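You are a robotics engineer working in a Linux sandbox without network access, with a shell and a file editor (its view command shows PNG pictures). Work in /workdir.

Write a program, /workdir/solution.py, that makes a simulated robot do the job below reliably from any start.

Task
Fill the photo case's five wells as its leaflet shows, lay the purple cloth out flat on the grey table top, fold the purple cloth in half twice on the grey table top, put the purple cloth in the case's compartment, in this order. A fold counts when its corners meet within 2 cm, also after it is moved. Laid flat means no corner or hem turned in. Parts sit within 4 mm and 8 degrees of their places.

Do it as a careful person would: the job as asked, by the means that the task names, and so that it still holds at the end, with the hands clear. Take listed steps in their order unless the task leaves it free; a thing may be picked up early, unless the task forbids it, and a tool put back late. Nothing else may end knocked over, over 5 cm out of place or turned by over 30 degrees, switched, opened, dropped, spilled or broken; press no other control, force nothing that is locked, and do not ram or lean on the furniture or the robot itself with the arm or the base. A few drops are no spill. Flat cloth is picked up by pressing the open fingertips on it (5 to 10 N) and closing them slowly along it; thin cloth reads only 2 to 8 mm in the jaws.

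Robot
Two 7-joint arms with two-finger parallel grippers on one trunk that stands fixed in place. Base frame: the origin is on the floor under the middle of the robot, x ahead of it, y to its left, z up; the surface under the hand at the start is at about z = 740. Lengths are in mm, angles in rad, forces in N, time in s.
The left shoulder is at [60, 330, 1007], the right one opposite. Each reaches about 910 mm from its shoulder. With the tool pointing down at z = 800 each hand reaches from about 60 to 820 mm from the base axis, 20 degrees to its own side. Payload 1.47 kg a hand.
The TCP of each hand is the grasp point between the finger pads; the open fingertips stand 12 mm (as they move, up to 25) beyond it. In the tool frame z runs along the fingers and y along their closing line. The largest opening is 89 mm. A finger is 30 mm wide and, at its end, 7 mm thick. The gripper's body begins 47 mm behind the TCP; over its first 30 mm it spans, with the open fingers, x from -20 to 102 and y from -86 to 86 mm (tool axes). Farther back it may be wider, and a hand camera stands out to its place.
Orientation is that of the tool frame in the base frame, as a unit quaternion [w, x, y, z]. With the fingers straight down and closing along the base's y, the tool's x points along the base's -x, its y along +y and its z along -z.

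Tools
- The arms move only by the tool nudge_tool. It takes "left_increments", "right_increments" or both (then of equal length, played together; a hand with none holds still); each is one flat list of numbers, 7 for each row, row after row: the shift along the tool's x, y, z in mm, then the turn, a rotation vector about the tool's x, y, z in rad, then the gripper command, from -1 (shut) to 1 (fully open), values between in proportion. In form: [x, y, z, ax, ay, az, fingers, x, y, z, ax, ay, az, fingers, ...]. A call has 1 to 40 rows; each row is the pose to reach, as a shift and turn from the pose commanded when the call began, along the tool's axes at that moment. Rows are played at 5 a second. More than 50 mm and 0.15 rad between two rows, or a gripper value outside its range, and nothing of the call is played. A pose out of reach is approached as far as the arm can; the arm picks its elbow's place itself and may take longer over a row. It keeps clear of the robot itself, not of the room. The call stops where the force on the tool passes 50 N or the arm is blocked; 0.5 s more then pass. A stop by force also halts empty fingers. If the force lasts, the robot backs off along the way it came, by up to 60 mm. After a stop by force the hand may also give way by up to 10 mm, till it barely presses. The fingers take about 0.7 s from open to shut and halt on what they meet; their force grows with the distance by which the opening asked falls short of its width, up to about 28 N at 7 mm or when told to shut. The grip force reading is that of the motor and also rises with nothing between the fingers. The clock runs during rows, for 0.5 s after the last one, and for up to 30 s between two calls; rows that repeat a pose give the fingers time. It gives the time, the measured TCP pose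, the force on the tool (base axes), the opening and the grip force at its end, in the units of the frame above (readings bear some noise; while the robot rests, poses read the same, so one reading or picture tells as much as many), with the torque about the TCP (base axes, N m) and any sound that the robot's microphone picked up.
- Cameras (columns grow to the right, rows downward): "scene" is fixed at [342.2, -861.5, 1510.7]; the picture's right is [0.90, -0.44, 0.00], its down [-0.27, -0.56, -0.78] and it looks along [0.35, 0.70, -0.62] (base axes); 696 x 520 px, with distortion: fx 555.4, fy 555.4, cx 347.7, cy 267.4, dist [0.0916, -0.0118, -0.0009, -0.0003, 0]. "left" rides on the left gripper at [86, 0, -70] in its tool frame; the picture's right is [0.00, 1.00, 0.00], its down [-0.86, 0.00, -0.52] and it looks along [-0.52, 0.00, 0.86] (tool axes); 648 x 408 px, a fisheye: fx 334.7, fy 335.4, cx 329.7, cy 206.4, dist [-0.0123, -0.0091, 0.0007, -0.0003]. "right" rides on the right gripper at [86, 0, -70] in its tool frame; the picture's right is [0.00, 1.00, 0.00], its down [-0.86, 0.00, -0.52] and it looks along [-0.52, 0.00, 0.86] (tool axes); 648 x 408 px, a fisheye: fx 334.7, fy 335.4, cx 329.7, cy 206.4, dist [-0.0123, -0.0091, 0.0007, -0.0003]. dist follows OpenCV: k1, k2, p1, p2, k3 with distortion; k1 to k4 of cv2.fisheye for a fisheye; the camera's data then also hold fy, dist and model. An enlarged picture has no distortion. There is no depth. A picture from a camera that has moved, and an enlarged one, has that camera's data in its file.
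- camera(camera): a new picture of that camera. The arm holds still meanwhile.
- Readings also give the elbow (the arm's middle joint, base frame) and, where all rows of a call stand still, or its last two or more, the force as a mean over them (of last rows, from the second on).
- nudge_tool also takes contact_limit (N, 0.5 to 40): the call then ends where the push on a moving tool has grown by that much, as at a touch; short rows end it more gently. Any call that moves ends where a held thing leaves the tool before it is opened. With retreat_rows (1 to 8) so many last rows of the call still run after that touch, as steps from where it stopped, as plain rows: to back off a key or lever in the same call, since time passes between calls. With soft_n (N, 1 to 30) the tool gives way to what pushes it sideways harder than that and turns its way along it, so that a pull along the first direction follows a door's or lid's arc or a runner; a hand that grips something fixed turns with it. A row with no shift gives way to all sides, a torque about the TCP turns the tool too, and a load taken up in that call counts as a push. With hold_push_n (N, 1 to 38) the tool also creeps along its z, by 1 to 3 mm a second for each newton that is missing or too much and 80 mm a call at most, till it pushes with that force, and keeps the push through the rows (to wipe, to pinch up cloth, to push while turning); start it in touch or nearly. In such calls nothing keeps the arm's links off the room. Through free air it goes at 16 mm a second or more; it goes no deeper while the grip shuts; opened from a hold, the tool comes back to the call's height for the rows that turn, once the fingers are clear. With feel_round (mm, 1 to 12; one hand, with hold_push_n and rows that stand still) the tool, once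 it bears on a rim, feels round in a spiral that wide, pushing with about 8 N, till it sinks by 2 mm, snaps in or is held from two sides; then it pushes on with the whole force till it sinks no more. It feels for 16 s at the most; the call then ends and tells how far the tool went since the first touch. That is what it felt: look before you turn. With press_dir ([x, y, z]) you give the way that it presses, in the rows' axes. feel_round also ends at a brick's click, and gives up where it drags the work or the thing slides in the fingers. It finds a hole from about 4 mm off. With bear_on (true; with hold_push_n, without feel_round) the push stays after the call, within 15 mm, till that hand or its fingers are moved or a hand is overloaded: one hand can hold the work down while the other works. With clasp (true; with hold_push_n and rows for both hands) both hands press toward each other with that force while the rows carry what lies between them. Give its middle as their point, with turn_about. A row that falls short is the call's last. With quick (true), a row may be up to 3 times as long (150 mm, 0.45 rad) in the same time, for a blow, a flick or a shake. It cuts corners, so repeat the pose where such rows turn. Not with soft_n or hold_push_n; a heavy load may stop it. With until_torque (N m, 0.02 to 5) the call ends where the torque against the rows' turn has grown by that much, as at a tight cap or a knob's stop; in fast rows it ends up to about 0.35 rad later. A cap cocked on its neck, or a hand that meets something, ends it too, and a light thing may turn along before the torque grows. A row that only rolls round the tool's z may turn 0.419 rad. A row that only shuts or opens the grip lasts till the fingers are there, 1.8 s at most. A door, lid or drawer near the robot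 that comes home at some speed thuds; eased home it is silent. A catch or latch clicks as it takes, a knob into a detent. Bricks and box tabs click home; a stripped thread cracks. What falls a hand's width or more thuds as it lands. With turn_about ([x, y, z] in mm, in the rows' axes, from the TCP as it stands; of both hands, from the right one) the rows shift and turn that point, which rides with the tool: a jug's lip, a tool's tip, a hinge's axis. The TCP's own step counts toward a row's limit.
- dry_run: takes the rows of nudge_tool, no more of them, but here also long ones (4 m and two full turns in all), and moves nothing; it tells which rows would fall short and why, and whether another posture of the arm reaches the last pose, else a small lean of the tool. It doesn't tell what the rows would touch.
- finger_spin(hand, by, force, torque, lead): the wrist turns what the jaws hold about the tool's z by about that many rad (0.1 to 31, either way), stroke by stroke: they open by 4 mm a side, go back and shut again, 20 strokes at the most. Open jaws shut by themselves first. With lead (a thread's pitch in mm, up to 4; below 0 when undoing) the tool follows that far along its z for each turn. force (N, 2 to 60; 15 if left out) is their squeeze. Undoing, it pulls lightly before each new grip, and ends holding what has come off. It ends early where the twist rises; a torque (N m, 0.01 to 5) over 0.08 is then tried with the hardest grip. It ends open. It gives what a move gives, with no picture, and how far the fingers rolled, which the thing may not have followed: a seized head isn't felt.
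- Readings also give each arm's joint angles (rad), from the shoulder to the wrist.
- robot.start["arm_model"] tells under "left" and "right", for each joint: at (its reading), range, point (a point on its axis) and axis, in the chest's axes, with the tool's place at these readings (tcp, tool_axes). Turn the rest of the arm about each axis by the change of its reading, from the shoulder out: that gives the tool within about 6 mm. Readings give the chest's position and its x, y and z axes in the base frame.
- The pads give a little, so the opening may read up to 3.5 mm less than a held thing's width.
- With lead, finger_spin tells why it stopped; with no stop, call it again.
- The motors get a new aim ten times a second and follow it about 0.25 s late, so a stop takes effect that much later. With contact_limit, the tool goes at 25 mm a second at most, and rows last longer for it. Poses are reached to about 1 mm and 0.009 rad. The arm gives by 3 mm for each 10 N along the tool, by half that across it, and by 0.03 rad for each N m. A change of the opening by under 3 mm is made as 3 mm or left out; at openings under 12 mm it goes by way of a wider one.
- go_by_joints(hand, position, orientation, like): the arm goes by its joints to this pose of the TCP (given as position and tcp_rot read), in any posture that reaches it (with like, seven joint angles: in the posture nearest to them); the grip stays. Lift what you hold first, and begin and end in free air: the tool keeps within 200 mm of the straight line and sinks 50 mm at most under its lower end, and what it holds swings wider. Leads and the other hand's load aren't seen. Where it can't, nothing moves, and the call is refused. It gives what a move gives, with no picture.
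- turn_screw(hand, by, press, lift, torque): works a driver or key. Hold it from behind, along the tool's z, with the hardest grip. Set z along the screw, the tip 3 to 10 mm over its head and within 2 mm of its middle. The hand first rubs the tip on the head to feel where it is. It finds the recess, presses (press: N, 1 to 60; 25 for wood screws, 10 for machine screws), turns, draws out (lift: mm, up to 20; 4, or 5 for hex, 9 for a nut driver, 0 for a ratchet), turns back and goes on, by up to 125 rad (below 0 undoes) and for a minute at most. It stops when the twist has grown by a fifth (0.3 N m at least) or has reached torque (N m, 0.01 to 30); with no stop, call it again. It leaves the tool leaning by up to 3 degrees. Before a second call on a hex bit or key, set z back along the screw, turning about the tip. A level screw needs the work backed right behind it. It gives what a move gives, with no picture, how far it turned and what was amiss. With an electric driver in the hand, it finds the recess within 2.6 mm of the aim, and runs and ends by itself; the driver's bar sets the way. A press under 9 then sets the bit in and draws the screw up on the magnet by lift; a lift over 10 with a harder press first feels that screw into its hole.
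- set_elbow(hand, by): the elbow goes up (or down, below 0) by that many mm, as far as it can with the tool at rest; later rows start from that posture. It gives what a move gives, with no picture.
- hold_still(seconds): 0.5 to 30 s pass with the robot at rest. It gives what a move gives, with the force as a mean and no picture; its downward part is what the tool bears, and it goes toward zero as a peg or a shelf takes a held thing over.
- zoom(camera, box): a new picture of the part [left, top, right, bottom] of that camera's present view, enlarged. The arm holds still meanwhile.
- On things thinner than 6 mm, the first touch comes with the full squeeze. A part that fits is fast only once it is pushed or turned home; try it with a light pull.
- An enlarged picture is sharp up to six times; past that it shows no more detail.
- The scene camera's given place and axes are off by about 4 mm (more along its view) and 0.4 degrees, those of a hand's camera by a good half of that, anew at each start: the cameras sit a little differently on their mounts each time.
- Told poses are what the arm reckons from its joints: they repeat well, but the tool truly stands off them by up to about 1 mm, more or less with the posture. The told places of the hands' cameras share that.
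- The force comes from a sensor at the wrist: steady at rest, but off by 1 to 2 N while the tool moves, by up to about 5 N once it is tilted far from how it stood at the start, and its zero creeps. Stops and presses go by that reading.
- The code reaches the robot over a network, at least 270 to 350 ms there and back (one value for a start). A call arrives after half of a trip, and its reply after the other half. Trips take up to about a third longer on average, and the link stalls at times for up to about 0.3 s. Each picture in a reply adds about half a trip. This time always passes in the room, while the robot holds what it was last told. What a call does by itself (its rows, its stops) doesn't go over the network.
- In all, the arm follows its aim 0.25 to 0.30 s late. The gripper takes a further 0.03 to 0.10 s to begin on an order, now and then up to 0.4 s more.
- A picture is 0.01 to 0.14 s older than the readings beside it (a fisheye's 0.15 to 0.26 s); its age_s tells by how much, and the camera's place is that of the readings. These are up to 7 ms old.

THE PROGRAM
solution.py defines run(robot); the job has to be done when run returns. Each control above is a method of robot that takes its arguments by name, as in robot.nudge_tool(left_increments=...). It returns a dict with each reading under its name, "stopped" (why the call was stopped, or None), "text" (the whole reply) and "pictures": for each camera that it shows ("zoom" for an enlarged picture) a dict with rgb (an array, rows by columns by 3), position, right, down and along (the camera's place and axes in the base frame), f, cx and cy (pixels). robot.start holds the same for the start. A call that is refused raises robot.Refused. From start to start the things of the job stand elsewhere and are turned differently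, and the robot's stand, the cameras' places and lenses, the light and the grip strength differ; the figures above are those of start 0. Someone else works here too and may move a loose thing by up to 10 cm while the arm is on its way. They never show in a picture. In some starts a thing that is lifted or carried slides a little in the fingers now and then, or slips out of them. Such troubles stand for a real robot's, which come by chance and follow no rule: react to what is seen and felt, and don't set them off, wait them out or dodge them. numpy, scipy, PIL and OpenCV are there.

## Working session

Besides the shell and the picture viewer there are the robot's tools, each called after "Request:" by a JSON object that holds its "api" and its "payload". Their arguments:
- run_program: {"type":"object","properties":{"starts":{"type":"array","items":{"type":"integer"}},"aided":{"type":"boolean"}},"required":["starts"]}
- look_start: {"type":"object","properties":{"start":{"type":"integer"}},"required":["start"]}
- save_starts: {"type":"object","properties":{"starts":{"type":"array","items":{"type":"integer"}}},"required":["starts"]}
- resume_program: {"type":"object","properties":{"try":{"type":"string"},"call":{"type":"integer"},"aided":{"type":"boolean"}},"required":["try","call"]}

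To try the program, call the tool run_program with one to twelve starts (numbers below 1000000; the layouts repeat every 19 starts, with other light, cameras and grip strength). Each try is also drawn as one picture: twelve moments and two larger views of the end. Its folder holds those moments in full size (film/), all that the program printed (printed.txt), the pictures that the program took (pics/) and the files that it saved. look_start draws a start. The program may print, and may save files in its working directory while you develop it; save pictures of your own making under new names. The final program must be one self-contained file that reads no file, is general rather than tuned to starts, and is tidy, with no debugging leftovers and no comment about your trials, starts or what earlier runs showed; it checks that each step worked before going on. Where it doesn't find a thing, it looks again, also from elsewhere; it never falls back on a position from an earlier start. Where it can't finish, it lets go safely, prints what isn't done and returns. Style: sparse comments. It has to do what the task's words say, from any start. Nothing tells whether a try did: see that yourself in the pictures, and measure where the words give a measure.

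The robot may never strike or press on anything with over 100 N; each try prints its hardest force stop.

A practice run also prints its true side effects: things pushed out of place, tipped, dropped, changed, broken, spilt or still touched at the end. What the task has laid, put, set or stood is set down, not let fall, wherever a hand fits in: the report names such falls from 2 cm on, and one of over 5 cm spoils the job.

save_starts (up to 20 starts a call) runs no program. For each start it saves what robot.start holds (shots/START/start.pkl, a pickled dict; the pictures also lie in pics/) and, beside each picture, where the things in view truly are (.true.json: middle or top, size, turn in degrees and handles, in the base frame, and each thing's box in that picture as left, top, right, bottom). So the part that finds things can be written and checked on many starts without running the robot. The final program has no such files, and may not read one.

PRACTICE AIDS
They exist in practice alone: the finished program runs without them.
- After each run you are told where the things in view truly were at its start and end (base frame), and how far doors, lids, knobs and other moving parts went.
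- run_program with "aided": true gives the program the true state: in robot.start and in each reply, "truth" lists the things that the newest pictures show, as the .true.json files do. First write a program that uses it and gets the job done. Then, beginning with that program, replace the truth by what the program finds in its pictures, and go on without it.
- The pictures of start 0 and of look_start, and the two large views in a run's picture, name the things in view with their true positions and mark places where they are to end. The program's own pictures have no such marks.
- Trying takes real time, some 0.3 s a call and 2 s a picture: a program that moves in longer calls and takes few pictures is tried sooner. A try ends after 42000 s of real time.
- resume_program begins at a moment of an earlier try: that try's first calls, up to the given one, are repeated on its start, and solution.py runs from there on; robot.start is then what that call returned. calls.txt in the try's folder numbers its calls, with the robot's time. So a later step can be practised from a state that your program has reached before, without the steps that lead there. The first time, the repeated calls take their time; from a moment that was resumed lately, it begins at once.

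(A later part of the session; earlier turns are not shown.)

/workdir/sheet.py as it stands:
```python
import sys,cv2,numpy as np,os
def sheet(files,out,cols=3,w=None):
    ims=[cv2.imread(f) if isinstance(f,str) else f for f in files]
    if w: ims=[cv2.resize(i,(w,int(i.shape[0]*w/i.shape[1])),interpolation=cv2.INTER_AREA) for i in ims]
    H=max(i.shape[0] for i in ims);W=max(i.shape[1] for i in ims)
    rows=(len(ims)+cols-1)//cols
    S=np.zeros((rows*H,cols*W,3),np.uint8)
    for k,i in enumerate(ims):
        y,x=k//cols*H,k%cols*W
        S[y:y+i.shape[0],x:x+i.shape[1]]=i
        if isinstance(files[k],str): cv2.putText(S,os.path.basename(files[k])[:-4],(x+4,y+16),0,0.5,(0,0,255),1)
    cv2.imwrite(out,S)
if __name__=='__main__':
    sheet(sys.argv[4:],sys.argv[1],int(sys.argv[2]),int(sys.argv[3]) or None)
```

```bash
cd /workdir; cat src/roomsee.py src/room.py
```

```text
# ---------------------------------------------------------------- colours and edges

def near(value, middle, half_width):
    return ramp(np.abs(value - middle), 1.5 * half_width, 0.5 * half_width)


COLOURS = {
    "orange": lambda rg, gb, light: ramp(rg + gb, 0.58, 0.7) * ramp(rg, 0.08, 0.16),
    "wood": lambda rg, gb, light: near(rg, 0.17, 0.08) * near(gb, 0.29, 0.13),
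    "foam": lambda rg, gb, light: near(rg, 0, 0.08) * near(gb, -0.05, 0.08) * ramp(light, -0.15, -0.4),
    "purple": lambda rg, gb, light: ramp(gb, -0.12, -0.28) * ramp(rg, 0.02, 0.1),
    "green": lambda rg, gb, light: ramp(rg, -0.15, -0.35) * ramp(gb, 0.08, 0.22),
    "yellow": lambda rg, gb, light: ramp(gb - 2.2 * rg, -0.02, 0.15) * ramp(gb, 0.25, 0.5) * ramp(rg, -0.1, 0),
    "blue": lambda rg, gb, light: ramp(rg + gb, -0.06, -0.3) * ramp(rg, 0.0, -0.08),
    "black": lambda rg, gb, light: ramp(light, -0.45, -0.8) * ramp(rg - gb, 0.45, 0.3),
    "white": lambda rg, gb, light: near(rg, 0.02, 0.08) * near(gb, 0.03, 0.12) * ramp(light, -0.2, 0.3),
    "cream": lambda rg, gb, light: near(rg, 0.04, 0.09) * near(gb, 0.08, 0.12) * ramp(light, -0.7, -0.1),
}


def likeness(tone, colour):
    """From 0 to 1; a half where the picture shows nothing."""
    return np.nan_to_num(COLOURS[colour](*np.moveaxis(tone, -1, 0)), nan=0.5)


def find_edges(view, points, outward, reach, contrast):
    """Pixels of the best edge within `reach` mm of each point, its normal in mm per pixel, and its sharpness."""
    pixels = view.project(points)
    tangent = view.project(points + outward) - pixels
    scale = view.focal[0] / np.linalg.norm(points - view.origin, axis=1)
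    normals = unit(tangent)
    steps = np.linspace(-1, 1, 31)
    offsets = np.maximum(reach * scale, 3)[:, None] * steps
    probes = pixels[:, None] + normals[:, None] * offsets[..., None]
    gap = normals[:, None] * np.maximum(offsets[:, -1] / 12, 1.2)[:, None, None]
    strength = np.nan_to_num(contrast(view.tone_at(probes - gap) - view.tone_at(probes + gap))) * (1 - 0.5 * steps ** 2)
    best, rows = np.clip(strength.argmax(1), 1, 29), np.arange(len(points))
    before, peak, after = (strength[rows, best + k] for k in (-1, 0, 1))
    fine = np.clip((before - after) / np.minimum(2 * (before - 2 * peak + after), -1e-9), -1, 1)
    found = pixels + normals * (offsets[rows, best] + fine * offsets[:, 16])[:, None]
    return found, normals / scale[:, None], ramp(peak, 0.02, 0.1), np.isfinite(view.tone_at(pixels)[:, 0])


def any_step(change):
    return np.linalg.norm(change, axis=-1)


def darker_inside(change):
    return -change[..., 2]


def warmer_inside(change):
    return change[..., 0] + change[..., 1]


def fit_edges(views, outline, guess, reaches, contrast, slack=None):
    """Fit `outline(values, view) -> points, outward` to the pictures; also gives the share of it that was seen."""
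    values = guess = np.array(guess, float)
    slack = np.full(len(guess), 1e3) if slack is None else np.array(slack, float)

    def misses(trial):
        shapes = [outline(trial, view)[0] for view in views]
        return np.concatenate([((view.project(shape) - found) * normals).sum(1)
                               for view, shape, (found, normals, _, _) in zip(views, shapes, edges)])

    for reach in reaches:
        edges = [find_edges(view, *outline(values, view), reach, contrast) for view in views]
        sharp, shown = (np.concatenate([edge[k] for edge in edges]) for k in (2, 3))
        miss, step = misses(values), np.zeros(len(values))
        slopes = np.array([misses(values + nudge) - miss for nudge in np.eye(len(values)) / 100]).T * 100
        for _ in range(8):
            trusted = slopes.T * sharp ** 2 / (1 + ((miss + slopes @ step) / (reach / 4)) ** 2)
            step = -np.linalg.solve(trusted @ slopes + np.diag(slack ** -2), trusted @ miss + (values - guess) / slack ** 2)
        values = values + step
    return values, float(sharp @ (np.abs(misses(values)) < 0.4 * reaches[-1]) / max(shown.sum(), len(shown) / 3))


# ---------------------------------------------------------------- seeing the room

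TABLE_SIZE = (797.0, 920.0)
CASE_SIZE, CASE_TOP, CASE_FLOOR = (336.0, 216.0), TABLE_Z + 26, TABLE_Z + 5
COMPARTMENT_AT, COMPARTMENT_SIZE = (56.0, 0.0), (216.0, 208.0)
FOAM_AT, FOAM_SIZE, WELL_DEPTH = (-108.0, 0.0), (112.0, 208.0), 14.0
CASE_BLOCKS = [((-110, 0), (116, 216)), ((166, 0), (4, 216)), ((0, 106), (336, 4)), ((0, -106), (336, 4))]
BOARD_SIZE, BOARD_TOP = (320.0, 80.0), TABLE_Z + 9
FIELD = (np.array([120.0, -760.0]), np.array([1000.0, 640.0]))


def colour_cast(view):
    """The tint of the grey table top, the commonest in the middle of the work space."""
    tone = view.tone(at(lattice((380, -350), (750, 350), 5), TABLE_Z)).reshape(-1, 3) + view.cast
    tint = tone[np.abs(tone).max(1) < 0.4, :2]
    middle = np.median(tint, axis=0)
    return np.r_[np.median(tint[np.abs(tint - middle).max(1) < 0.06], axis=0), 0]


def find_table(left_view, right_view):
    grid = lattice(*FIELD, 2)
    left, right = (view.tone(at(grid, TABLE_Z)) for view in (left_view, right_view))
    xs, ys = grid[0, :, 0], grid[:, 0, 1]
    light = np.median(np.nan_to_num(np.where(ys[:, None] > 0, left[..., 2], right[..., 2]))[np.abs(ys) < 330], axis=0)
    rise = np.exp(ndimage.minimum_filter1d(light, 13, origin=-6)[3:]) - np.exp(light[:-3])
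    front = xs[np.argmax(rise * (xs[:-3] < 480))] + 3
    strip = (xs > front + 10) & (xs < front + 480)
    wood = np.median(likeness(right[:, strip], "wood"), axis=1)
    light = np.median(np.nan_to_num(left[:, strip, 2]), axis=1)
    seam = ndimage.uniform_filter1d(wood, 61, origin=30) * (wood - np.roll(wood, -4))
    brink = np.roll(np.abs(light - np.roll(light, -4)), -int(TABLE_SIZE[1] / 2))
    side = ys[np.argmax((seam + np.minimum(brink, 0.3)) * (ys < -300))] + 4
    return Box([front + TABLE_SIZE[0] / 2, side + TABLE_SIZE[1] / 2], 0, *TABLE_SIZE)


def match_box(view, table, z, size, panels):
    """The best place on the table for a box with panels (colour, middle, size, weight), and its score."""
    step, half = 5.0, 5.0 * np.ceil(np.hypot(*size) / 10 + 3)
    low, high = table.centre - table.half, table.centre + table.half - [200, 0]
    grid, stencil = lattice(low - half, high + half, step), lattice((-half, -half), (half + 1, half + 1), step)
    tone, on_table = view.tone(at(grid, z)), table.gap(grid) < 0
    fields = {colour: np.float32(np.where(on_table, 2 * likeness(tone, colour) - 1, -1)) for colour, *_ in panels}
    best = (-np.inf,)
    for yaw in range(-180, 180, 3):
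        box, score = Box([0, 0], yaw, *size), 0
        for colour, middle, extent, weight in panels:
            cover = np.float32(ramp(Box(box.point(middle), yaw, *extent).gap(stencil), step / 2, -step / 2))
            score = score + weight * cv2.matchTemplate(fields[colour], cover, cv2.TM_CCORR) / cover.sum()
        row, column = np.unravel_index(score.argmax(), score.shape)
        if score[row, column] > best[0]:
            best = (score[row, column], Box(grid[row, column] + half, yaw, *size, z))
    return best


def refine_box(views, box, reaches):
    def outline(values, view):
        moved = Box(values[:2], values[2], *2 * box.half)
        return at(moved.outline(24), box.top), at(np.tile(heading(values[2] + np.arange(90, 361, 90)), (24, 1)), 0)

    values, seen = fit_edges(views, outline, [*box.centre, box.yaw], reaches, warmer_inside)
    return Box(values[:2], values[2], *2 * box.half, box.top), seen


def find_case(view, table):
    score, case = match_box(view, table, CASE_TOP, CASE_SIZE,
                            [("orange", (58, 0), (220, 216), 0.7), ("foam", FOAM_AT, FOAM_SIZE, 0.3)])
    return refine_box([view], case, (14, 7, 4))[0] if score > 0.35 else None


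def find_board(view, table):
    score, board = match_box(view, table, BOARD_TOP, BOARD_SIZE, [("wood", (0, 0), BOARD_SIZE, 1.0)])
    return refine_box([view], board, (10, 5))[0] if score > -0.2 else None


def find_leaflet(view, table, known):
    """The printed stand at the back: the largest stretch of busy pattern there."""
    grid = lattice(table.centre - table.half + [350, 15], table.centre + table.half - [90, 15], 3)
    light = view.tone(at(grid, TABLE_Z))[..., 2]
    busy = ndimage.maximum_filter(np.nan_to_num(light, nan=-9), 5) - ndimage.minimum_filter(np.nan_to_num(light, nan=9), 5) > 0.22
    for thing in known:
        busy &= thing.gap(grid) > 25
    blob = largest_blob(busy)
    return Prism(grid[blob], TABLE_Z + 270) if blob.sum() > 600 else None


def find_heap(views, table):
    grid = lattice(*FIELD, 3)
    purple = np.any([likeness(view.tone(at(grid, TABLE_Z + 15)), "purple") > 0.6 for view in views], axis=0)
    blob = largest_blob(purple & (table.gap(grid) < 30))
    return grid[blob] if blob.sum() > 200 else None


def ring(centre, radius, count=48):
    outward = at(heading(np.arange(count) * 360 / count), 0)
    return centre + radius * outward, outward


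def find_wells(view, case):
    """Rows of x, y, radius for the five dark circles in the foam, the widest first."""
    foam = Box(case.point(FOAM_AT), case.yaw, *FOAM_SIZE)
    local = lattice(-foam.half, foam.half, 1)
    light = np.nan_to_num(view.tone(at(foam.point(local), CASE_TOP))[..., 2], nan=-0.5)
    slopes = [np.clip(ndimage.gaussian_filter(light, 1, order=order), -0.06, 0.06) for order in ((0, 1), (1, 0))]
    radii, stencil = np.arange(10, 31, 1.0), lattice((-33, -33), (34, 34), 1)
    scores = []
    for radius in radii:
        band = ramp(np.abs(np.linalg.norm(stencil, axis=2) - radius), 1.2, 0)
        scores.append(sum(cv2.filter2D(slope, -1, band * unit(stencil)[..., k] / band.sum(), borderType=cv2.BORDER_CONSTANT)
                          for k, slope in enumerate(slopes)))
    scores, wells = np.array(scores), []
    for _ in range(5):
        size, row, column = np.unravel_index(scores.argmax(), scores.shape)
        if scores[size, row, column] < 0.025:
            return None
        wells.append([*foam.point(local[row, column]), radii[size]])
        scores[:, np.linalg.norm(local - local[row, column], axis=2) < radii[size] + 14] = 0
    return np.array(sorted(wells, key=lambda well: -well[2]))


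def refine_well(view, xy, radius):
    """Where the well is in this picture, or None if it is not near `xy`."""
    xy, seen = fit_edges([view], lambda values, _: ring(at(values, CASE_TOP), radius), xy, (6, 3, 1.5, 1), darker_inside)
    return xy if seen > 0.6 else None


def calibrate(views, wells):
    """The camera's true seat on the hand and the wells' true places, from pictures at several turns and heights."""
    def outline(values, view):
        view.remount(values[:6])
        rings = [ring(at(xy, CASE_TOP), radius) for xy, radius in zip(values[6:].reshape(-1, 2), wells[:, 2])]
        return [np.vstack(column) for column in zip(*rings)]

    guess = np.r_[np.zeros(6), wells[:, :2].ravel()]
    values, seen = fit_edges(views, outline, guess, (10, 5, 2, 1), darker_inside, [4] * 6 + [100] * 2 * len(wells))
    return values[:6], values[6:].reshape(-1, 2), seen


# ---------------------------------------------------------------- what stands where

WELL_PLAY = 1.0


class Room:
    def __init__(self, robot):
        self.robot = robot
        self.table = self.case = self.board = self.leaflet = self.heap = None
        self.cloth = None
        self.wells, self.parts = {}, {}

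    def survey(self):
        robot, left, right = self.robot, self.robot.left, self.robot.right
        for x, y in ((480, -230), (420, -160), (550, -300)):
            robot.follow({left: [(*left.vantage(at([x, y + 490], TABLE_Z), 590, 90, -18), MAX_OPENING)],
                          right: [(*right.vantage(at([x, y], TABLE_Z), 590, 270, -26, 26), MAX_OPENING)]})
            views = [robot.look(left), robot.look(right)]
            for hand, view in zip((left, right), views):
                hand.cast = view.cast = colour_cast(view)
            self.table = find_table(*views)
            if self.take_in(views):
                return
        raise GiveUp("the case was not found")

    def take_in(self, views):
        case, heap = find_case(views[-1], self.table), find_heap(views, self.table)
        if heap is not None:
            self.cloth, self.heap = heap.mean(0), Prism(heap, TABLE_Z + 55)
        if case is not None:
            self.case, self.board = case, find_board(views[-1], self.table)
            known = [thing for thing in (self.case, self.board, self.heap) if thing]
            self.leaflet = find_leaflet(views[-1], self.table, known) or self.leaflet
            say("  room", self.table.centre, case.centre, case.yaw, self.cloth)
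        return case is not None

    def look_for_case(self):
        robot, hand = self.robot, self.robot.right
        for yaw in (270, 180, 90):
            target = at(np.minimum(self.case.centre, [550, -180]), TABLE_Z)
            robot.travel(hand, *hand.vantage(target, 560, yaw, -24, 24))
            if self.take_in([robot.look(hand)]):
                return
        raise GiveUp("the case was not found")

    def well_view(self, yaw, distance=290, along=0):
        hand, target = self.robot.right, at(self.case.point(np.add(FOAM_AT, [0, along])), CASE_TOP)
        yaw += bearing(target - hand.shoulder)
        self.robot.travel(hand, *hand.vantage(target, distance, yaw, -12 if distance > 250 else 0, 20))
        return self.robot.zoom(hand, target, 0.42 * distance)

    def measure_wells(self):
        """Find the wells, give each its part by width, and learn how the right camera sits."""
        kinds = sorted(KINDS, key=lambda kind: -kind.radius)
        views = [self.well_view(-70)]
        wells = find_wells(views[0], self.case)
        if wells is None or np.abs(wells[:, 2] - [kind.radius + WELL_PLAY for kind in kinds]).max() > 2:
            return False
        wells[:, 2] = [kind.radius + WELL_PLAY for kind in kinds]
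        views += [self.well_view(*pose) for pose in ((-70, 180, -50), (-160,), (-250,), (-250, 180, 50))]
        mount, places, seen = calibrate(views, wells)
        say("  calibrated", mount, seen * 100)
        if seen > 0.8:
            self.robot.right.mount = mount
            self.wells = dict(zip(kinds, self.case.local(places)))
        return seen > 0.8

    def well(self, kind):
        return self.case.point(self.wells[kind])

    def ground(self, xy):
        if self.case.gap(xy) < 0:
            return CASE_TOP if self.case.local(xy)[0] < FOAM_AT[0] + FOAM_SIZE[0] / 2 else CASE_FLOOR
        return BOARD_TOP if self.board and self.board.gap(xy) < 0 else TABLE_Z

    def look_for_parts(self, kinds, attempt):
        """Note roughly where those parts are; each attempt looks from another place."""
        robot, hand = self.robot, self.robot.right
        corner = self.table.centre - self.table.half
        shift, yaw = (((240, 220), 270), ((240, 260), 180), ((200, 180), 90), ((300, 420), 270))[attempt % 4]
        robot.travel(hand, *hand.vantage(at(corner + shift, TABLE_Z), 480, yaw, -15, 20), MAX_OPENING)
        robot.untangle(hand)
        view = robot.look(hand)
        self.parts = {kind: part for kind, part in self.parts.items() if kind not in kinds}

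        def allowed(grid):
            free = self.table.gap(grid) < (15 if attempt < 2 else 90)
            if self.leaflet:
                free &= self.leaflet.gap(grid) > 20
            return free & (self.case.gap(grid) > 0) if attempt == 0 else free

        for part in spot_parts(view, kinds, allowed, self.ground):
            apart = all(norm((part.centre - other.centre)[:2]) > 24 for other in self.parts.values())
            if apart and part.kind not in self.parts and part.score > 0.15:
                self.parts[part.kind] = part
                say("  spotted", part.kind.name, part.centre, part.tilt, part.score * 100)

    def furniture(self):
        return [thing for thing in (self.case, self.board, self.leaflet) if thing]

    def obstacles(self):
        case = self.case
        walls = [Box(case.point(middle), case.yaw, *size, CASE_TOP) for middle, size in CASE_BLOCKS]
        neighbour = Box(self.table.centre - [0, TABLE_SIZE[1] + 10], 0, *TABLE_SIZE, TABLE_Z + 70)
        trunk = Box([0, 0], 0, 320, 560, TABLE_Z + 330)
        return walls + self.furniture()[1:] + [neighbour, trunk]

    def clearance(self, hand, position, rot, opening, skip=None):
        """How far the gripper and the wrist stay from what stands on the table, and from its top but for the fingertips."""
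        things = self.obstacles() + [part for kind, part in self.parts.items() if kind is not skip]
        local = gripper_points(round(opening))
        points = np.vstack([position + local @ rot.T, hand.shoulder + Posture(hand, position, rot).wrist])
        height = points[:, 2] - TABLE_Z + np.r_[np.where(local[:, 2] > -20, 12, 0), 0]
        gaps = np.min([height] + [thing.distance(points) for thing in things], axis=0)
        return float(min(gaps[:-1].min(), gaps[-1] - 75))
```

```bash
cd /workdir; cat src/partsee.py src/parts.py
```

```text
# ---------------------------------------------------------------- seeing the parts

class Kind:
    """A turned part: its profile as (height, radius, colour of the stretch that ends there), from the foot up."""

    def __init__(self, name, key_colour, diameter, profile, rims):
        self.name, self.key_colour, self.radius, self.rims = name, key_colour, diameter / 2, np.array(rims, float)
        self.profile = np.array([(0, 0)] + [point[:2] for point in profile], float)
        self.colours = [point[2] for point in profile]
        self.height = self.profile[:, 0].max()

    @cache
    def stencil(self, slant):
        """Per colour, spots in the picture plane and their weights, for a view `slant` degrees off the axis."""
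        sine, cosine = np.sin(np.radians(slant)), np.cos(np.radians(slant))
        names = sorted({colour for colour in self.colours if colour})
        canvas, depth = np.zeros((101, 101), int), []
        around = heading(np.arange(0, 360, 1.5))
        for start, end, colour in zip(self.profile, self.profile[1:], self.colours):
            for height, radius in np.linspace(start, end, int(1.5 * norm(end - start)) + 2):
                height, (front, side) = height - self.height / 2, (radius * around).T
                label = np.full(len(side), names.index(colour) + 1 if colour else -1)
                depth.append(np.c_[height * cosine + front * sine, height * sine - front * cosine, side, label])
        depth = np.vstack(depth)
        _, along, across, label = np.round(depth[np.argsort(depth[:, 0])]).astype(int).T
        canvas[across + 50, along + 50] = label
        spots, stencil = lattice((-50, -50), (51, 51), 2), {}
        for label, colour in enumerate(names, 1):
            inside = canvas == label
            halo = (cv2.dilate(np.uint8(inside), disc(5)) > 0) & ~inside & (canvas >= 0)
            weights = (inside - 0.8 * halo * inside.sum() / max(halo.sum(), 1))[::2, ::2] * 8 / ((canvas > 0).sum() + (canvas != 0).sum())
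            stencil[colour] = spots[weights != 0], weights[weights != 0]
        return stencil


# In the leaflet's order; each stands upright in the well of its own width.
KINDS = [
    Kind("puck light", "white", 52,
         [(0, 26, None), (28.5, 26, None), (28.5, 23, "white"), (32, 22, "white"), (33, 0, "white")],
         [(1.5, 25.9), (28.4, 26), (31.5, 22)]),
    Kind("macro lens", "black", 38.5,
         [(0, 18.6, "black"), (8, 19, "black"), (30, 19, "black"), (38, 18.6, "black"), (38, 15.4, "black"), (38, 0, "blue")],
         [(0, 18.6), (38, 18.65), (38, 15.45)]),
    Kind("ball head", "blue", 29,
         [(0, 14.4, "blue"), (30, 14.4, "blue"), (34, 11, "blue"), (41, 8, None), (46, 4, None),
          (46, 12.5, "black"), (51, 12.5, "black"), (51, 3, "black"), (56, 3, None), (56, 0, None)],
         [(0.7, 14.3), (30, 14.4), (46.5, 12.6), (50.9, 12.35), (55.6, 3)]),
    Kind("putty pot", "green", 33.7,
         [(0, 16.5, "cream"), (27, 16.5, "cream"), (36, 16.75, "green"), (36, 0, "green")],
         [(1.3, 16.5), (27.3, 16.7), (35.4, 16.65)]),
    Kind("lens spray", "yellow", 22,
         [(0, 11, "yellow"), (41, 11, "yellow"), (46, 7.5, "yellow"), (62, 7.5, "white"), (62, 0, "white")],
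         [(1.2, 10.9), (45.8, 7.7), (61.2, 7.45)]),
]


class Part:
    def __init__(self, kind, centre, axis, score=0.0):
        self.kind, self.centre, self.axis, self.score = kind, np.array(centre, float), unit(axis), score
        self.foot = self.centre - self.axis * kind.height / 2
        self.tilt = angle_between(axis, UP)

    def moved(self, shift, rot=np.eye(3)):
        return Part(self.kind, shift + rot @ self.centre, rot @ self.axis, self.score)

    def distance(self, points):
        offset = points - self.centre
        along = offset @ self.axis
        side = np.linalg.norm(offset - along[..., None] * self.axis, axis=-1) - self.kind.radius
        along = np.abs(along) - self.kind.height / 2
        return np.hypot(np.maximum(side, 0), np.maximum(along, 0)) + np.minimum(np.maximum(side, along), 0)

    def frame(self, eye):
        side = unit(np.cross(self.axis, eye - self.centre))
        return np.array([np.cross(side, self.axis), side, self.axis])

    def visible_edges(self, eye):
        """Points and outward directions on the rims and flanks that show, in `frame` from the foot."""
        eye, kind, points, outward = self.frame(eye) @ (eye - self.foot), self.kind, [], []
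        for height, radius in kind.rims:
            rim, out = ring(UP * height, radius, int(2.5 * radius) + 6)
            points.append(rim)
            outward.append(np.cross(np.cross(UP, out), eye - rim))
        for (low, radius), (high, other) in zip(kind.profile, kind.profile[1:]):
            for sense in (-1, 1) if high - low > 4.5 and abs(radius - other) < 0.5 else ():
                out = at(heading(sense * np.degrees(np.arccos(min(radius / eye[0], 1)))), 0)
                heights = np.arange(low + 2, high - 1, 2)
                points.append(radius * out + np.outer(heights, UP))
                outward.append(np.tile(out, (len(heights), 1)))
        points, outward = np.vstack(points), unit(np.vstack(outward))
        sight = points[:, None] + unit(eye - points)[:, None] * np.arange(1, 70, 1.0)[:, None]
        girth = np.interp(sight[..., 2], kind.profile[1:-1, 0], kind.profile[1:-1, 1], left=0, right=0)
        shown = ~(np.hypot(sight[..., 0], sight[..., 1]) < girth - 0.9).any(1)
        return points[shown], outward[shown]


TOPPLED = [at(heading(yaw) * np.sin(np.radians(tilt)), np.cos(np.radians(tilt)))
           for tilt, step in ((30, 45), (50, 30), (68, 15), (90, 15), (110, 30)) for yaw in range(0, 360, step)]


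def match_part(view, kind, guess, reach, ground, axes):
    """The pose within `reach` of the guess whose colours best match the picture."""
    sight, span = unit(view.origin - guess), 2 * int(reach / 2) + 52
    plane = np.array([unit(np.cross(view.axes[:, 1], -sight)), unit(np.cross(-sight, np.cross(view.axes[:, 1], -sight)))])
    patch = guess + lattice((-span, -span), (span + 1, span + 1), 2) @ plane
    tone = view.tone(patch)
    fields = {colour: np.float32(likeness(tone, colour)) for colour in kind.stencil(0)}
    best = Part(kind, guess, UP, -1.0)
    for axis in axes:
        along, score = unit(plane @ axis + 1e-6), -0.1 * (axis[2] < 0.99)
        for colour, (spots, weights) in kind.stencil(5 * round(angle_between(axis, sight) / 5)).items():
            kernel = np.zeros((53, 53), np.float32)
            np.add.at(kernel, tuple(np.round(spots @ [along, left_of(along)] / 2).astype(int).T[::-1] + 26), weights)
            score = score + cv2.matchTemplate(fields[colour], kernel, cv2.TM_CCORR)
        row, column = np.unravel_index(score.argmax(), score.shape)
        if score[row, column] > best.score:
            height = ground + kind.height / 2 * abs(axis[2]) + kind.radius * norm(axis[:2])
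            best = Part(kind, view.on_plane(view.project(patch[row + 26, column + 26]), height), axis, float(score[row, column]))
    return best


def spot_parts(view, kinds, allowed, ground):
    """Likely places of those kinds in a wide picture, the likeliest first."""
    grid = lattice(*FIELD, 3)
    tone, free, found = view.tone(at(grid, TABLE_Z + 30)), allowed(grid), []
    for kind in kinds:
        field = np.float32(likeness(tone, kind.key_colour) * np.isfinite(tone[..., 0]))
        blobs = (cv2.GaussianBlur(field, (0, 0), kind.radius / 6) - cv2.GaussianBlur(field, (0, 0), kind.radius / 2.5)) * free
        peaks = np.argwhere((blobs == ndimage.maximum_filter(blobs, 15)) & (blobs > 0.08))
        for row, column in sorted(peaks, key=lambda peak: -blobs[tuple(peak)])[:4]:
            found.append(match_part(view, kind, at(grid[row, column], TABLE_Z + 30), 24, ground(grid[row, column]), [UP] + TOPPLED))
    return sorted(found, key=lambda part: -part.score)


def refine_part(views, part, reaches=(6, 4, 2.5, 1.5, 1), slack=(20, 20, 20, 10, 10)):
    """The part fitted to the edges in the pictures; its score is the share of its edges that was seen."""
    for reach in reaches:
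        tilts = part.frame(part.centre + [1.0, 0.37, 0.21])[:2]
        edges = {view: (*part.visible_edges(view.origin), part.frame(view.origin)) for view in views}

        def swing(values):
            return Rotation.from_rotvec(np.radians(values[3:]) @ tilts).as_matrix()

        def outline(values, view):
            points, outward, frame = edges[view]
            return part.centre + values[:3] + (points - UP * part.kind.height / 2) @ frame @ swing(values).T, outward @ frame

        values, seen = fit_edges(views, outline, np.zeros(5), (reach,), any_step, slack)
        part = Part(part.kind, part.centre + values[:3], swing(values) @ part.axis, seen)
    return part


def locate_part(views, kind, guess, reach, ground):
    """The best fit near the guess, upright or toppled."""
    best = Part(kind, guess, UP)
    for axes in ([UP], TOPPLED):
        for view in views:
            match = match_part(view, kind, guess, reach, ground, axes)
            if match.score > 0.1:
                best = max(best, refine_part(views, match), key=lambda part: part.score)
            if best.score > 0.72:
                return best
    return best


# ---------------------------------------------------------------- filling the wells

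CARRY_Z = TABLE_Z + 86
SURE = 0.5


class Packer:
    def __init__(self, robot, room):
        self.robot, self.room, self.hand = robot, room, robot.right

    # ---- looking

    def inspect(self, kind, guess, ground, reach=30):
        """Fit the part in two close pictures from different sides."""
        robot, hand, views = self.robot, self.hand, []
        away = bearing(guess - hand.kin.shoulder)
        first = np.clip((hand.yaw() - away) % 360, 60, 300)
        for yaw in (first, first + (70 if first < 180 else -70)):
            robot.travel(hand, *hand.vantage(guess, 200, away + yaw), MAX_OPENING)
            views.append(robot.zoom(hand, guess, reach + 40))
        part = locate_part(views, kind, guess, reach, ground)
        say("  inspect", kind.name, part.centre, part.tilt, part.score * 100, Spy.me.truth.get(kind.name, {}).get("centre"))
        return part if part.score > SURE else None

    def find(self, kind, waiting, first_look):
        room = self.room
        for attempt in range(first_look, first_look + 6):
            if kind not in room.parts:
                room.look_for_parts(waiting, attempt)
            if kind in room.parts:
                guess = room.parts.pop(kind).centre
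                part = self.inspect(kind, guess, room.ground(guess))
                if part:
                    room.parts[kind] = part
                    return part
        raise GiveUp(f"the {kind.name} was not found")

    def in_hand(self, expected):
        """The held part in the tool's axes as the camera sees it, or None if it is gone."""
        hand, kind = self.hand, expected.kind
        if hand.width < 2 * kind.radius - 9:
            return None
        view = self.robot.zoom(hand, hand.pos + hand.rot @ expected.centre, 48)
        best = None
        for drop, swing in sorted(product((0, 7, 14), (0, -12, 12, -25, 25)), key=lambda slide: slide[0] + abs(slide[1])):
            guess = expected.moved(0, turn([0, 1, 0], swing)).moved(hand.pos - drop * UP, hand.rot)
            part = refine_part([view], guess, (4, 2.5, 1.5, 1), (4, 4, 4, 5, 5))
            best = part if best is None or part.score > best.score else best
            if best.score > 0.6:
                break
        held = best.moved(-hand.rot.T @ hand.pos, hand.rot.T)
        say("  held", held.centre - expected.centre, angle_between(held.axis, expected.axis), held.score * 100)
        return held if held.score > 0.35 else expected

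    def is_seated(self, part):
        offset = part.foot - at(self.room.well(part.kind), CASE_TOP - WELL_DEPTH)
        return norm(offset[:2]) < 5 and offset[2] < 3 and part.tilt < 5

    # ---- planning

    def pose_for(self, held, foot, yaw):
        """The tool's pose that holds the part upright on that foot."""
        rot = tool_axes(yaw)
        rot = turn(np.cross(rot @ held.axis, UP), angle_between(rot @ held.axis, UP)) @ rot
        return foot - rot @ held.foot, rot

    def best_pose(self, poses, opening, skip):
        """Of (cost, position, axes), the reachable one with the best mix of cost, clearance and short turn."""
        hand, ranked = self.hand, []
        for cost, position, rot in poses:
            if hand.kin.ease(position, rot) > 0 and hand.kin.ease(position + 85 * UP, rot) > 0:
                room = min(self.room.clearance(hand, position + rise * UP, rot, opening, skip) for rise in (0, 25))
                cost += abs(hand.kin.solve(position, rot)[6] - hand.joints[6]) - 2 * min(room, 12) - 10 * min(room, 1.5)
                ranked.append((cost, position, rot, room))
        return min(ranked, key=lambda pose: pose[0], default=None)

    def plan_grasp(self, part):
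        kind, reach = part.kind, tip_length(2 * part.kind.radius)
        seat = at(self.room.well(kind), CASE_TOP - WELL_DEPTH)
        plans = []
        for margin in (18, 9):
            poses = []
            if part.tilt < 12:
                for pitch in (0, -15, -30):
                    rots = [tool_axes(yaw, pitch) for yaw in range(0, 360, 15)]
                    tips = part.foot + part.axis * (WELL_DEPTH + 3 - pitch / 4)
                    if any(self.hand.kin.ease(tips - part.foot + seat - reach * rot[:, 2], rot) > 0.05 for rot in rots):
                        poses += [(-pitch / 2, tips - reach * rot[:, 2], rot) for rot in rots]
            else:
                for pitch, height, depth in product((22, 11, 0, -11), (21, 26, 31), (3, 6, 9)):
                    rot = tool_axes(bearing(-part.axis), pitch)
                    cost = max(part.tilt - pitch - 45, 0) / 3 + abs(height - kind.height / 2) / 3 - 2.2 * depth
                    poses.append((cost, part.foot + height * part.axis + (depth - reach) * rot[:, 2], rot))
            best = self.best_pose(poses, 2 * kind.radius + margin, kind)
            if best:
                plans.append((*best, 2 * kind.radius + margin))
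                if best[3] > 2.5:
                    break
        return min(plans, key=lambda plan: plan[0])[1:] if plans else None

    def free_spots(self):
        room, shoulder = self.room, self.hand.kin.shoulder[:2]
        spots = lattice(*FIELD, 25).reshape(-1, 2)
        gaps = [-room.table.gap(spots) - 15] + [thing.gap(spots) for thing in (room.case, room.board, room.heap) if thing]
        gaps += [np.linalg.norm(spots - part.centre[:2], axis=1) - 40 for part in room.parts.values()]
        gaps = np.min(gaps + ([room.leaflet.gap(spots) - 40] if room.leaflet else []), axis=0)
        reach = np.linalg.norm(spots - shoulder, axis=1)
        good = (gaps > 32) & (reach > 250) & (reach < 670)
        return spots[good][np.argsort(np.abs(reach - 500)[good] / 8 - np.minimum(gaps[good], 70))]

    # ---- moving

    def pick(self, part):
        """Grip the part and lift it; gives it in the tool's axes, or None."""
        robot, hand, kind = self.robot, self.hand, part.kind
        plan = self.plan_grasp(part)
        if plan is None:
            raise GiveUp(f"the {kind.name} cannot be gripped where it is")
        position, rot, _, opening = plan
        say("  grasp", position, bearing(rot[:, 1]) - 90, angle_between(rot[:, 2], -UP), plan[2], opening)
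        del self.room.parts[kind]
        robot.travel(hand, position + UP * (kind.height - 5), rot, opening)
        if robot.move(hand, position, speed=25, contact_limit=5):
            seen = refine_part([robot.zoom(hand, part.centre, 48)], part, (3, 1.5, 1), (3, 3, 3, 3, 3))
            say("  at grip", seen.centre - part.centre, seen.score * 100)
            if seen.score > 0.3:
                robot.grip([hand], 2 * kind.radius - 10, rows=3, settle=2)
                if abs(hand.width - 2 * kind.radius) < 5:
                    held = part.moved(-hand.rot.T @ hand.pos, hand.rot.T)
                    robot.move(hand, at(hand.pos, hand.pos[2] + CARRY_Z - part.foot[2] + kind.radius * norm(part.axis[:2])), speed=150)
                    return Part(kind, held.centre * [1, 0, 1], held.axis * [1, 0, 1])
                robot.grip([hand], opening)
        robot.move(hand, hand.pos + 70 * UP, speed=150)
        return None

    def let_go(self, kind, back):
        self.robot.grip([self.hand], 2 * kind.radius + 10, rows=3, settle=2)
        self.robot.move(self.hand, self.hand.pos + back, speed=120, settle=0)

    def stand_up(self, held):
        """Set a toppled part on its foot on a free spot of the table."""
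        robot, hand, kind = self.robot, self.hand, held.kind
        best = None
        for spot in self.free_spots()[:40]:
            foot = at(spot, TABLE_Z)
            pose = self.best_pose([(0, *self.pose_for(held, foot + 6 * UP, yaw)) for yaw in range(0, 360, 20)], 2 * kind.radius + 10, kind)
            if pose and (best is None or pose[3] > best[1][3]):
                best = (foot, pose)
                if pose[3] > 7:
                    break
        if best is None:
            raise GiveUp(f"there is no room to stand the {kind.name} up")
        foot, (_, position, rot, _) = best
        say("  stand at", foot, bearing(rot[:, 1]) - 90, angle_between(rot[:, 2], -UP), best[1][3])
        robot.travel(hand, position + 40 * UP, rot, floor=TABLE_Z + 170)
        held = self.in_hand(held)
        if held:
            position, rot = self.pose_for(held, foot, hand.yaw())
            robot.move(hand, position + 20 * UP, rot)
            robot.move(hand, position - 6 * UP, speed=15, contact_limit=2.5)
            self.let_go(kind, 25 * UP - 60 * hand.rot[:, 2])
            robot.move(hand, hand.pos + 120 * UP, settle=0)
            self.room.parts[kind] = Part(kind, foot + UP * kind.height / 2, UP)

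    def insert(self, held):
        """Put the held part in its well; False if it was lost on the way."""
        robot, hand, room, kind = self.robot, self.hand, self.room, held.kind
        for _ in range(5):
            seat = at(room.well(kind), CASE_TOP - WELL_DEPTH)
            pose = self.best_pose([(0, *self.pose_for(held, seat + 10 * UP, yaw)) for yaw in range(0, 360, 15)], 2 * kind.radius + 10, kind)
            if pose is None:
                break
            yaw = bearing(pose[2][:, 1]) - 90
            position, rot = self.pose_for(held, at(seat[:2] + (kind.radius - 4) * heading(yaw), CARRY_Z), yaw)
            robot.travel(hand, position, rot, floor=position[2])
            held = self.in_hand(held)
            if held is None:
                return False
            xy = refine_well(robot.zoom(hand, at(seat, CASE_TOP), kind.radius + 18), seat[:2], kind.radius + WELL_PLAY)
            if xy is None:
                room.look_for_case()
                continue
            say("  well", xy - seat[:2])
            room.wells[kind] = room.case.local(xy)
            position, rot = self.pose_for(held, at(xy, seat[2]), yaw)
            robot.move(hand, position + (WELL_DEPTH + 12) * UP, rot, speed=120)
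            robot.move(hand, position - 4 * UP, rot, speed=15, contact_limit=3)
            say("  depth", hand.pos[2] - position[2])
            if hand.width > kind.radius and WELL_DEPTH - 4 < hand.pos[2] - position[2] < WELL_DEPTH + 3:
                robot.grip([hand], hand.opening, settle=3, hold_push_n=6, feel_round=3)
            if hand.width < kind.radius or hand.pos[2] - position[2] < 6:
                self.let_go(kind, 60 * UP)
                return True
            robot.move(hand, hand.pos + 40 * UP, speed=100)
        self.stand_up(held)
        return False

    def pack(self, kind, waiting):
        room = self.room
        for attempt in range(7):
            part = self.find(kind, waiting, min(attempt, 1))
            if self.is_seated(part):
                return
            held = self.pick(part)
            if held and angle_between(held.axis, -UP) > 35:
                self.stand_up(held)
            elif held and self.insert(held):
                floor = CASE_TOP - WELL_DEPTH
                part = self.inspect(kind, at(room.well(kind), floor + kind.height / 2), floor, 8)
                if part:
                    room.parts[kind] = part
                    if self.is_seated(part):
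                        return
        raise GiveUp(f"the {kind.name} could not be seated")

    def fill(self):
        for index, kind in enumerate(KINDS):
            self.pack(kind, KINDS[index:])
```

```bash
cd /workdir; cat dev.py exp.py lg.py pk.py v/parts_dev.py
```

```text
"""helpers for experiments"""
import sys,time,pickle,os,json
for _f in open('/workdir/src/ORDER').read().split(): exec(compile(open(f'/workdir/src/{_f}.py').read(),_f+'.py','exec'))
class Spy:
    """logs calls; keeps the truth if there is one"""
    def __init__(s,api):
        Spy.me=s; s._a=api; s.start=dict(api.start); s.Refused=api.Refused; s.n=0; s.truth={}; s.pics=[]; s.state=s.start
        s.no=int(os.getcwd().split('start')[-1]); s0=f'/workdir/v/start{s.no}.pkl'
        if s.start.get('t')==0: pickle.dump(s.start,open(s0,'wb'))
        else:
            s0=pickle.load(open(s0,'rb')); s.start['arm_model']=s0['arm_model']; s.start['pictures']=s0['pictures']
        s.log=open('log.txt','w',buffering=1); s._t(s.start); s.t0=time.time()
        if 'left_position' not in s.start: s.start.update({k:v for k,v in s.hold_still(seconds=0.5).items() if k!='pictures'})
    def _t(s,r):
        for t in r.get('truth') or []: s.truth[t['name']]=t
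    def say(s,*a): print(*a,file=s.log)
    def __getattr__(s,name):
        def call(**kw):
            t=time.time(); r=getattr(s._a,name)(**kw); s.n+=1; s._t(r)
            opts={k:(len(v)//7 if k.endswith('increments') else np.round(v).tolist() if k=='box' else v) for k,v in kw.items()}
            line=f"[{s.n}] {name} {opts} real={time.time()-t:.1f}/{time.time()-s.t0:.0f}".replace('_increments','').replace("'",'').replace('nudge_tool ','')
            if 'left_position' in r:
                s.state=r
                line+=f" t={r['t']}"
                for h in ('left','right'):
                    if h+'_increments' in kw or kw.get('hand')==h: line+=f" {h[0].upper()}{r[h+'_position']} F{r[h+'_ft_force']} w{r[h+'_width']} q{np.round(r[h+'_joint angles'],1).tolist()}".replace(', ',',')
                extra=[l for l in r['text'].split('\n') if not l.startswith(('left_','right_','t:','chest','left joints','right joints'))]
                if extra: line+=' !! '+str(extra)[:170]
            elif name=='dry_run': line+=r['text']
            for c,p in r.get('pictures',{}).items():
                side=kw.get('camera'); q=dict(p); q['rgb']=cv2.imencode('.png',p['rgb'])[1]
                q.update(n=s.n,side=side,truth=dict(s.truth),tool=[s.state.get(f'{side}_{k}') for k in ('position','tcp_rot','width')])
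                os.makedirs('pk',exist_ok=True); pickle.dump(q,open(f'pk/{s.n:03d}.pkl','wb'))
            s.say(line)
            return r
        return call
    def cloth(s):
        t=s.truth['purple cloth']; s.say('   cloth',{k:v for k,v in t.items() if k not in('name','corners')}); return np.array(t['own_corners'])
def cam_pose(cam_at,yaw,pitch):
    R=tool_axes(yaw,pitch); return np.array(cam_at,float)-R@CAMERA_IN_TOOL,R
def load(f):
    q=pickle.load(open(f,'rb')); q['rgb']=cv2.imdecode(q['rgb'],1); tool=None
    if q['tool'][0] is not None:
        w,x,y,z=q['tool'][1]; tool=(np.array(q['tool'][0]),Rotation.from_quat([x,y,z,w]).as_matrix(),q['tool'][2])
    v=View(q,tool); v.truth=q['truth']; v.side=q['side']; v.n=q['n']; v.width=q['tool'][2]; return v

def say(*a): print(*[np.round(x,1).tolist() if isinstance(x,(np.ndarray,float)) else x for x in a],file=Spy.me.log if hasattr(Spy,'me') else sys.stdout)
class TrueRoom:
    def __init__(s,x):
        sys.path.insert(0,'/workdir'); T={}
        for c in ['scene','left','right']:
            for t in json.load(open(f'/workdir/shots/{x.no%19}/pics/000_{c}.true.json'))['things']: T[t['name']]=t
        s.table=Box(T['grey table top']['top'],0,787,910); c=T['orange photo case']; s.case=Box(c['centre'],c['yaw']+90,336,216,766); s.cloth=np.array(T['purple cloth']['centre'][:2])
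import glob
def views(d): return [load(f) for f in sorted(glob.glob(d+'/pk/*.pkl'))]
exec(open('/workdir/dev.py').read())
def variant():
    L=open('/workdir/v/queue').read().split('\n'); open('/workdir/v/queue','w').write('\n'.join(L[1:])); say('VARIANT',L[0]); return eval(L[0])
def tcp(xy,h,rot,w=0): return at(xy,740+h+14*abs(rot[2,0]))-tip_length(w)*rot[:,2]
def pinch2(b,T,w,F=8,step=7):
    b.follow({h:[(tcp(p,70,R,w),R,w)] for h,(p,R) in T.items()},settle=0)
    b.follow({h:[(tcp(p,z,R,w),R,w) for z in (30,10,4,1,-1)] for h,(p,R) in T.items()},speed=150)
    b.play({h:[(h.pos,h.rot,o) for o in list(np.linspace(w,16,5))+[0,0]] for h in T},hold_push_n=F)
def closeup(b,h): return b.zoom(h,h.pos+25*h.rot[:,2],55)
def overview(b,c,r=230):
    L,R=b.left,b.right; y=bearing(L.rot[:,1])-90; y=np.clip(round((y%360)/90)*90,90,270)
    p,Q=cam_pose(at(c-30*heading(y),1150),y,-15)
    b.follow({L:[(p,Q,89)],R:[([400,-230,950],tool_axes(bearing(R.rot[:,1])-90),None)]}); b.zoom(L,at(c,740),r); return b.api.cloth()

def draglay(b,hands,ends,rots,d,hang,extra,h1=4,speed=150,pics=()):
    """ends: xy of tips when laid"""
    prof=[(hang+extra,hang+20),(hang+extra-50,hang-25),(hang-30,hang-35),(0,h1)]
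    P={h:[(tcp(ends[h]-d*s,z,rots[h]),rots[h],None) for s,z in prof] for h in hands}
    b.follow({h:[(h.pos+[0,0,hang+20],None,None),P[h][0]] for h in hands},speed=speed,settle=3); b.api.cloth()
    for h in pics: b.look(h)
    b.follow({h:P[h][1:] for h in hands},speed=speed,settle=0); b.api.cloth()
"""lg.py RUNGLOB [pattern]: compact log"""
import sys,glob,re
for d in sorted(glob.glob('runs/'+sys.argv[1])):
    print('\n==',d[5:],end=' ')
    for l in open(d+'/log.txt'):
        l=l.strip()
        if l.startswith('['):
            F=[max(map(abs,eval(f))) for f in re.findall(r'F(\[.*?\])',l)]
            o=''
            if '!!' in l and 'as was asked' not in l: o=l[l.index('!!')+4:][:130]
            if F and max(F)>12: o+=f' F{max(F)}'
            if 'go_by' in l: o+=' gobyj'
            if o: print('<'+l.split()[0]+o+'>',end=' ')
        elif len(sys.argv)<3 or re.search(sys.argv[2],l): print(('\n ' if re.match('inspect|survey|PHASE',l) else '')+re.sub(r'\.0\b','',l).replace(', ',','),end='; ')
"""pk.py run cols width [n...]  -> v/a.png"""
import sys,glob,pickle,cv2
from sheet import sheet
d=sorted(glob.glob(f'runs/{sys.argv[1]}*'))[-1]
ns=[]
for a in sys.argv[4:]:
    ns+=list(range(int(a.split('-')[0]),int(a.split('-')[1])+1)) if '-' in a else [int(a)]
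ims=[]
for f in sorted(glob.glob(d+'/pk/*.pkl')):
    if ns and int(f.split('/')[-1][:-4]) not in ns: continue
    q=pickle.load(open(f,'rb'))
    im=cv2.imdecode(q['rgb'],1)[:,:,::-1].copy(); cv2.putText(im,f"{q['n']} {q['side']}",(5,28),0,1,(0,0,255),2); ims.append(im)
sheet(ims,'v/a.png',int(sys.argv[2]),int(sys.argv[3]) or None); print(d,len(ims))
exec(open('/workdir/exp.py').read())
def run(api):
    x=Spy(api); b=Robot(x); room=Room(b)
    room.survey(); b.move(b.left,np.array([380.,400,1100]),tool_axes(120),settle=0)
    assert room.measure_wells()
    Packer(b,room).fill()
```

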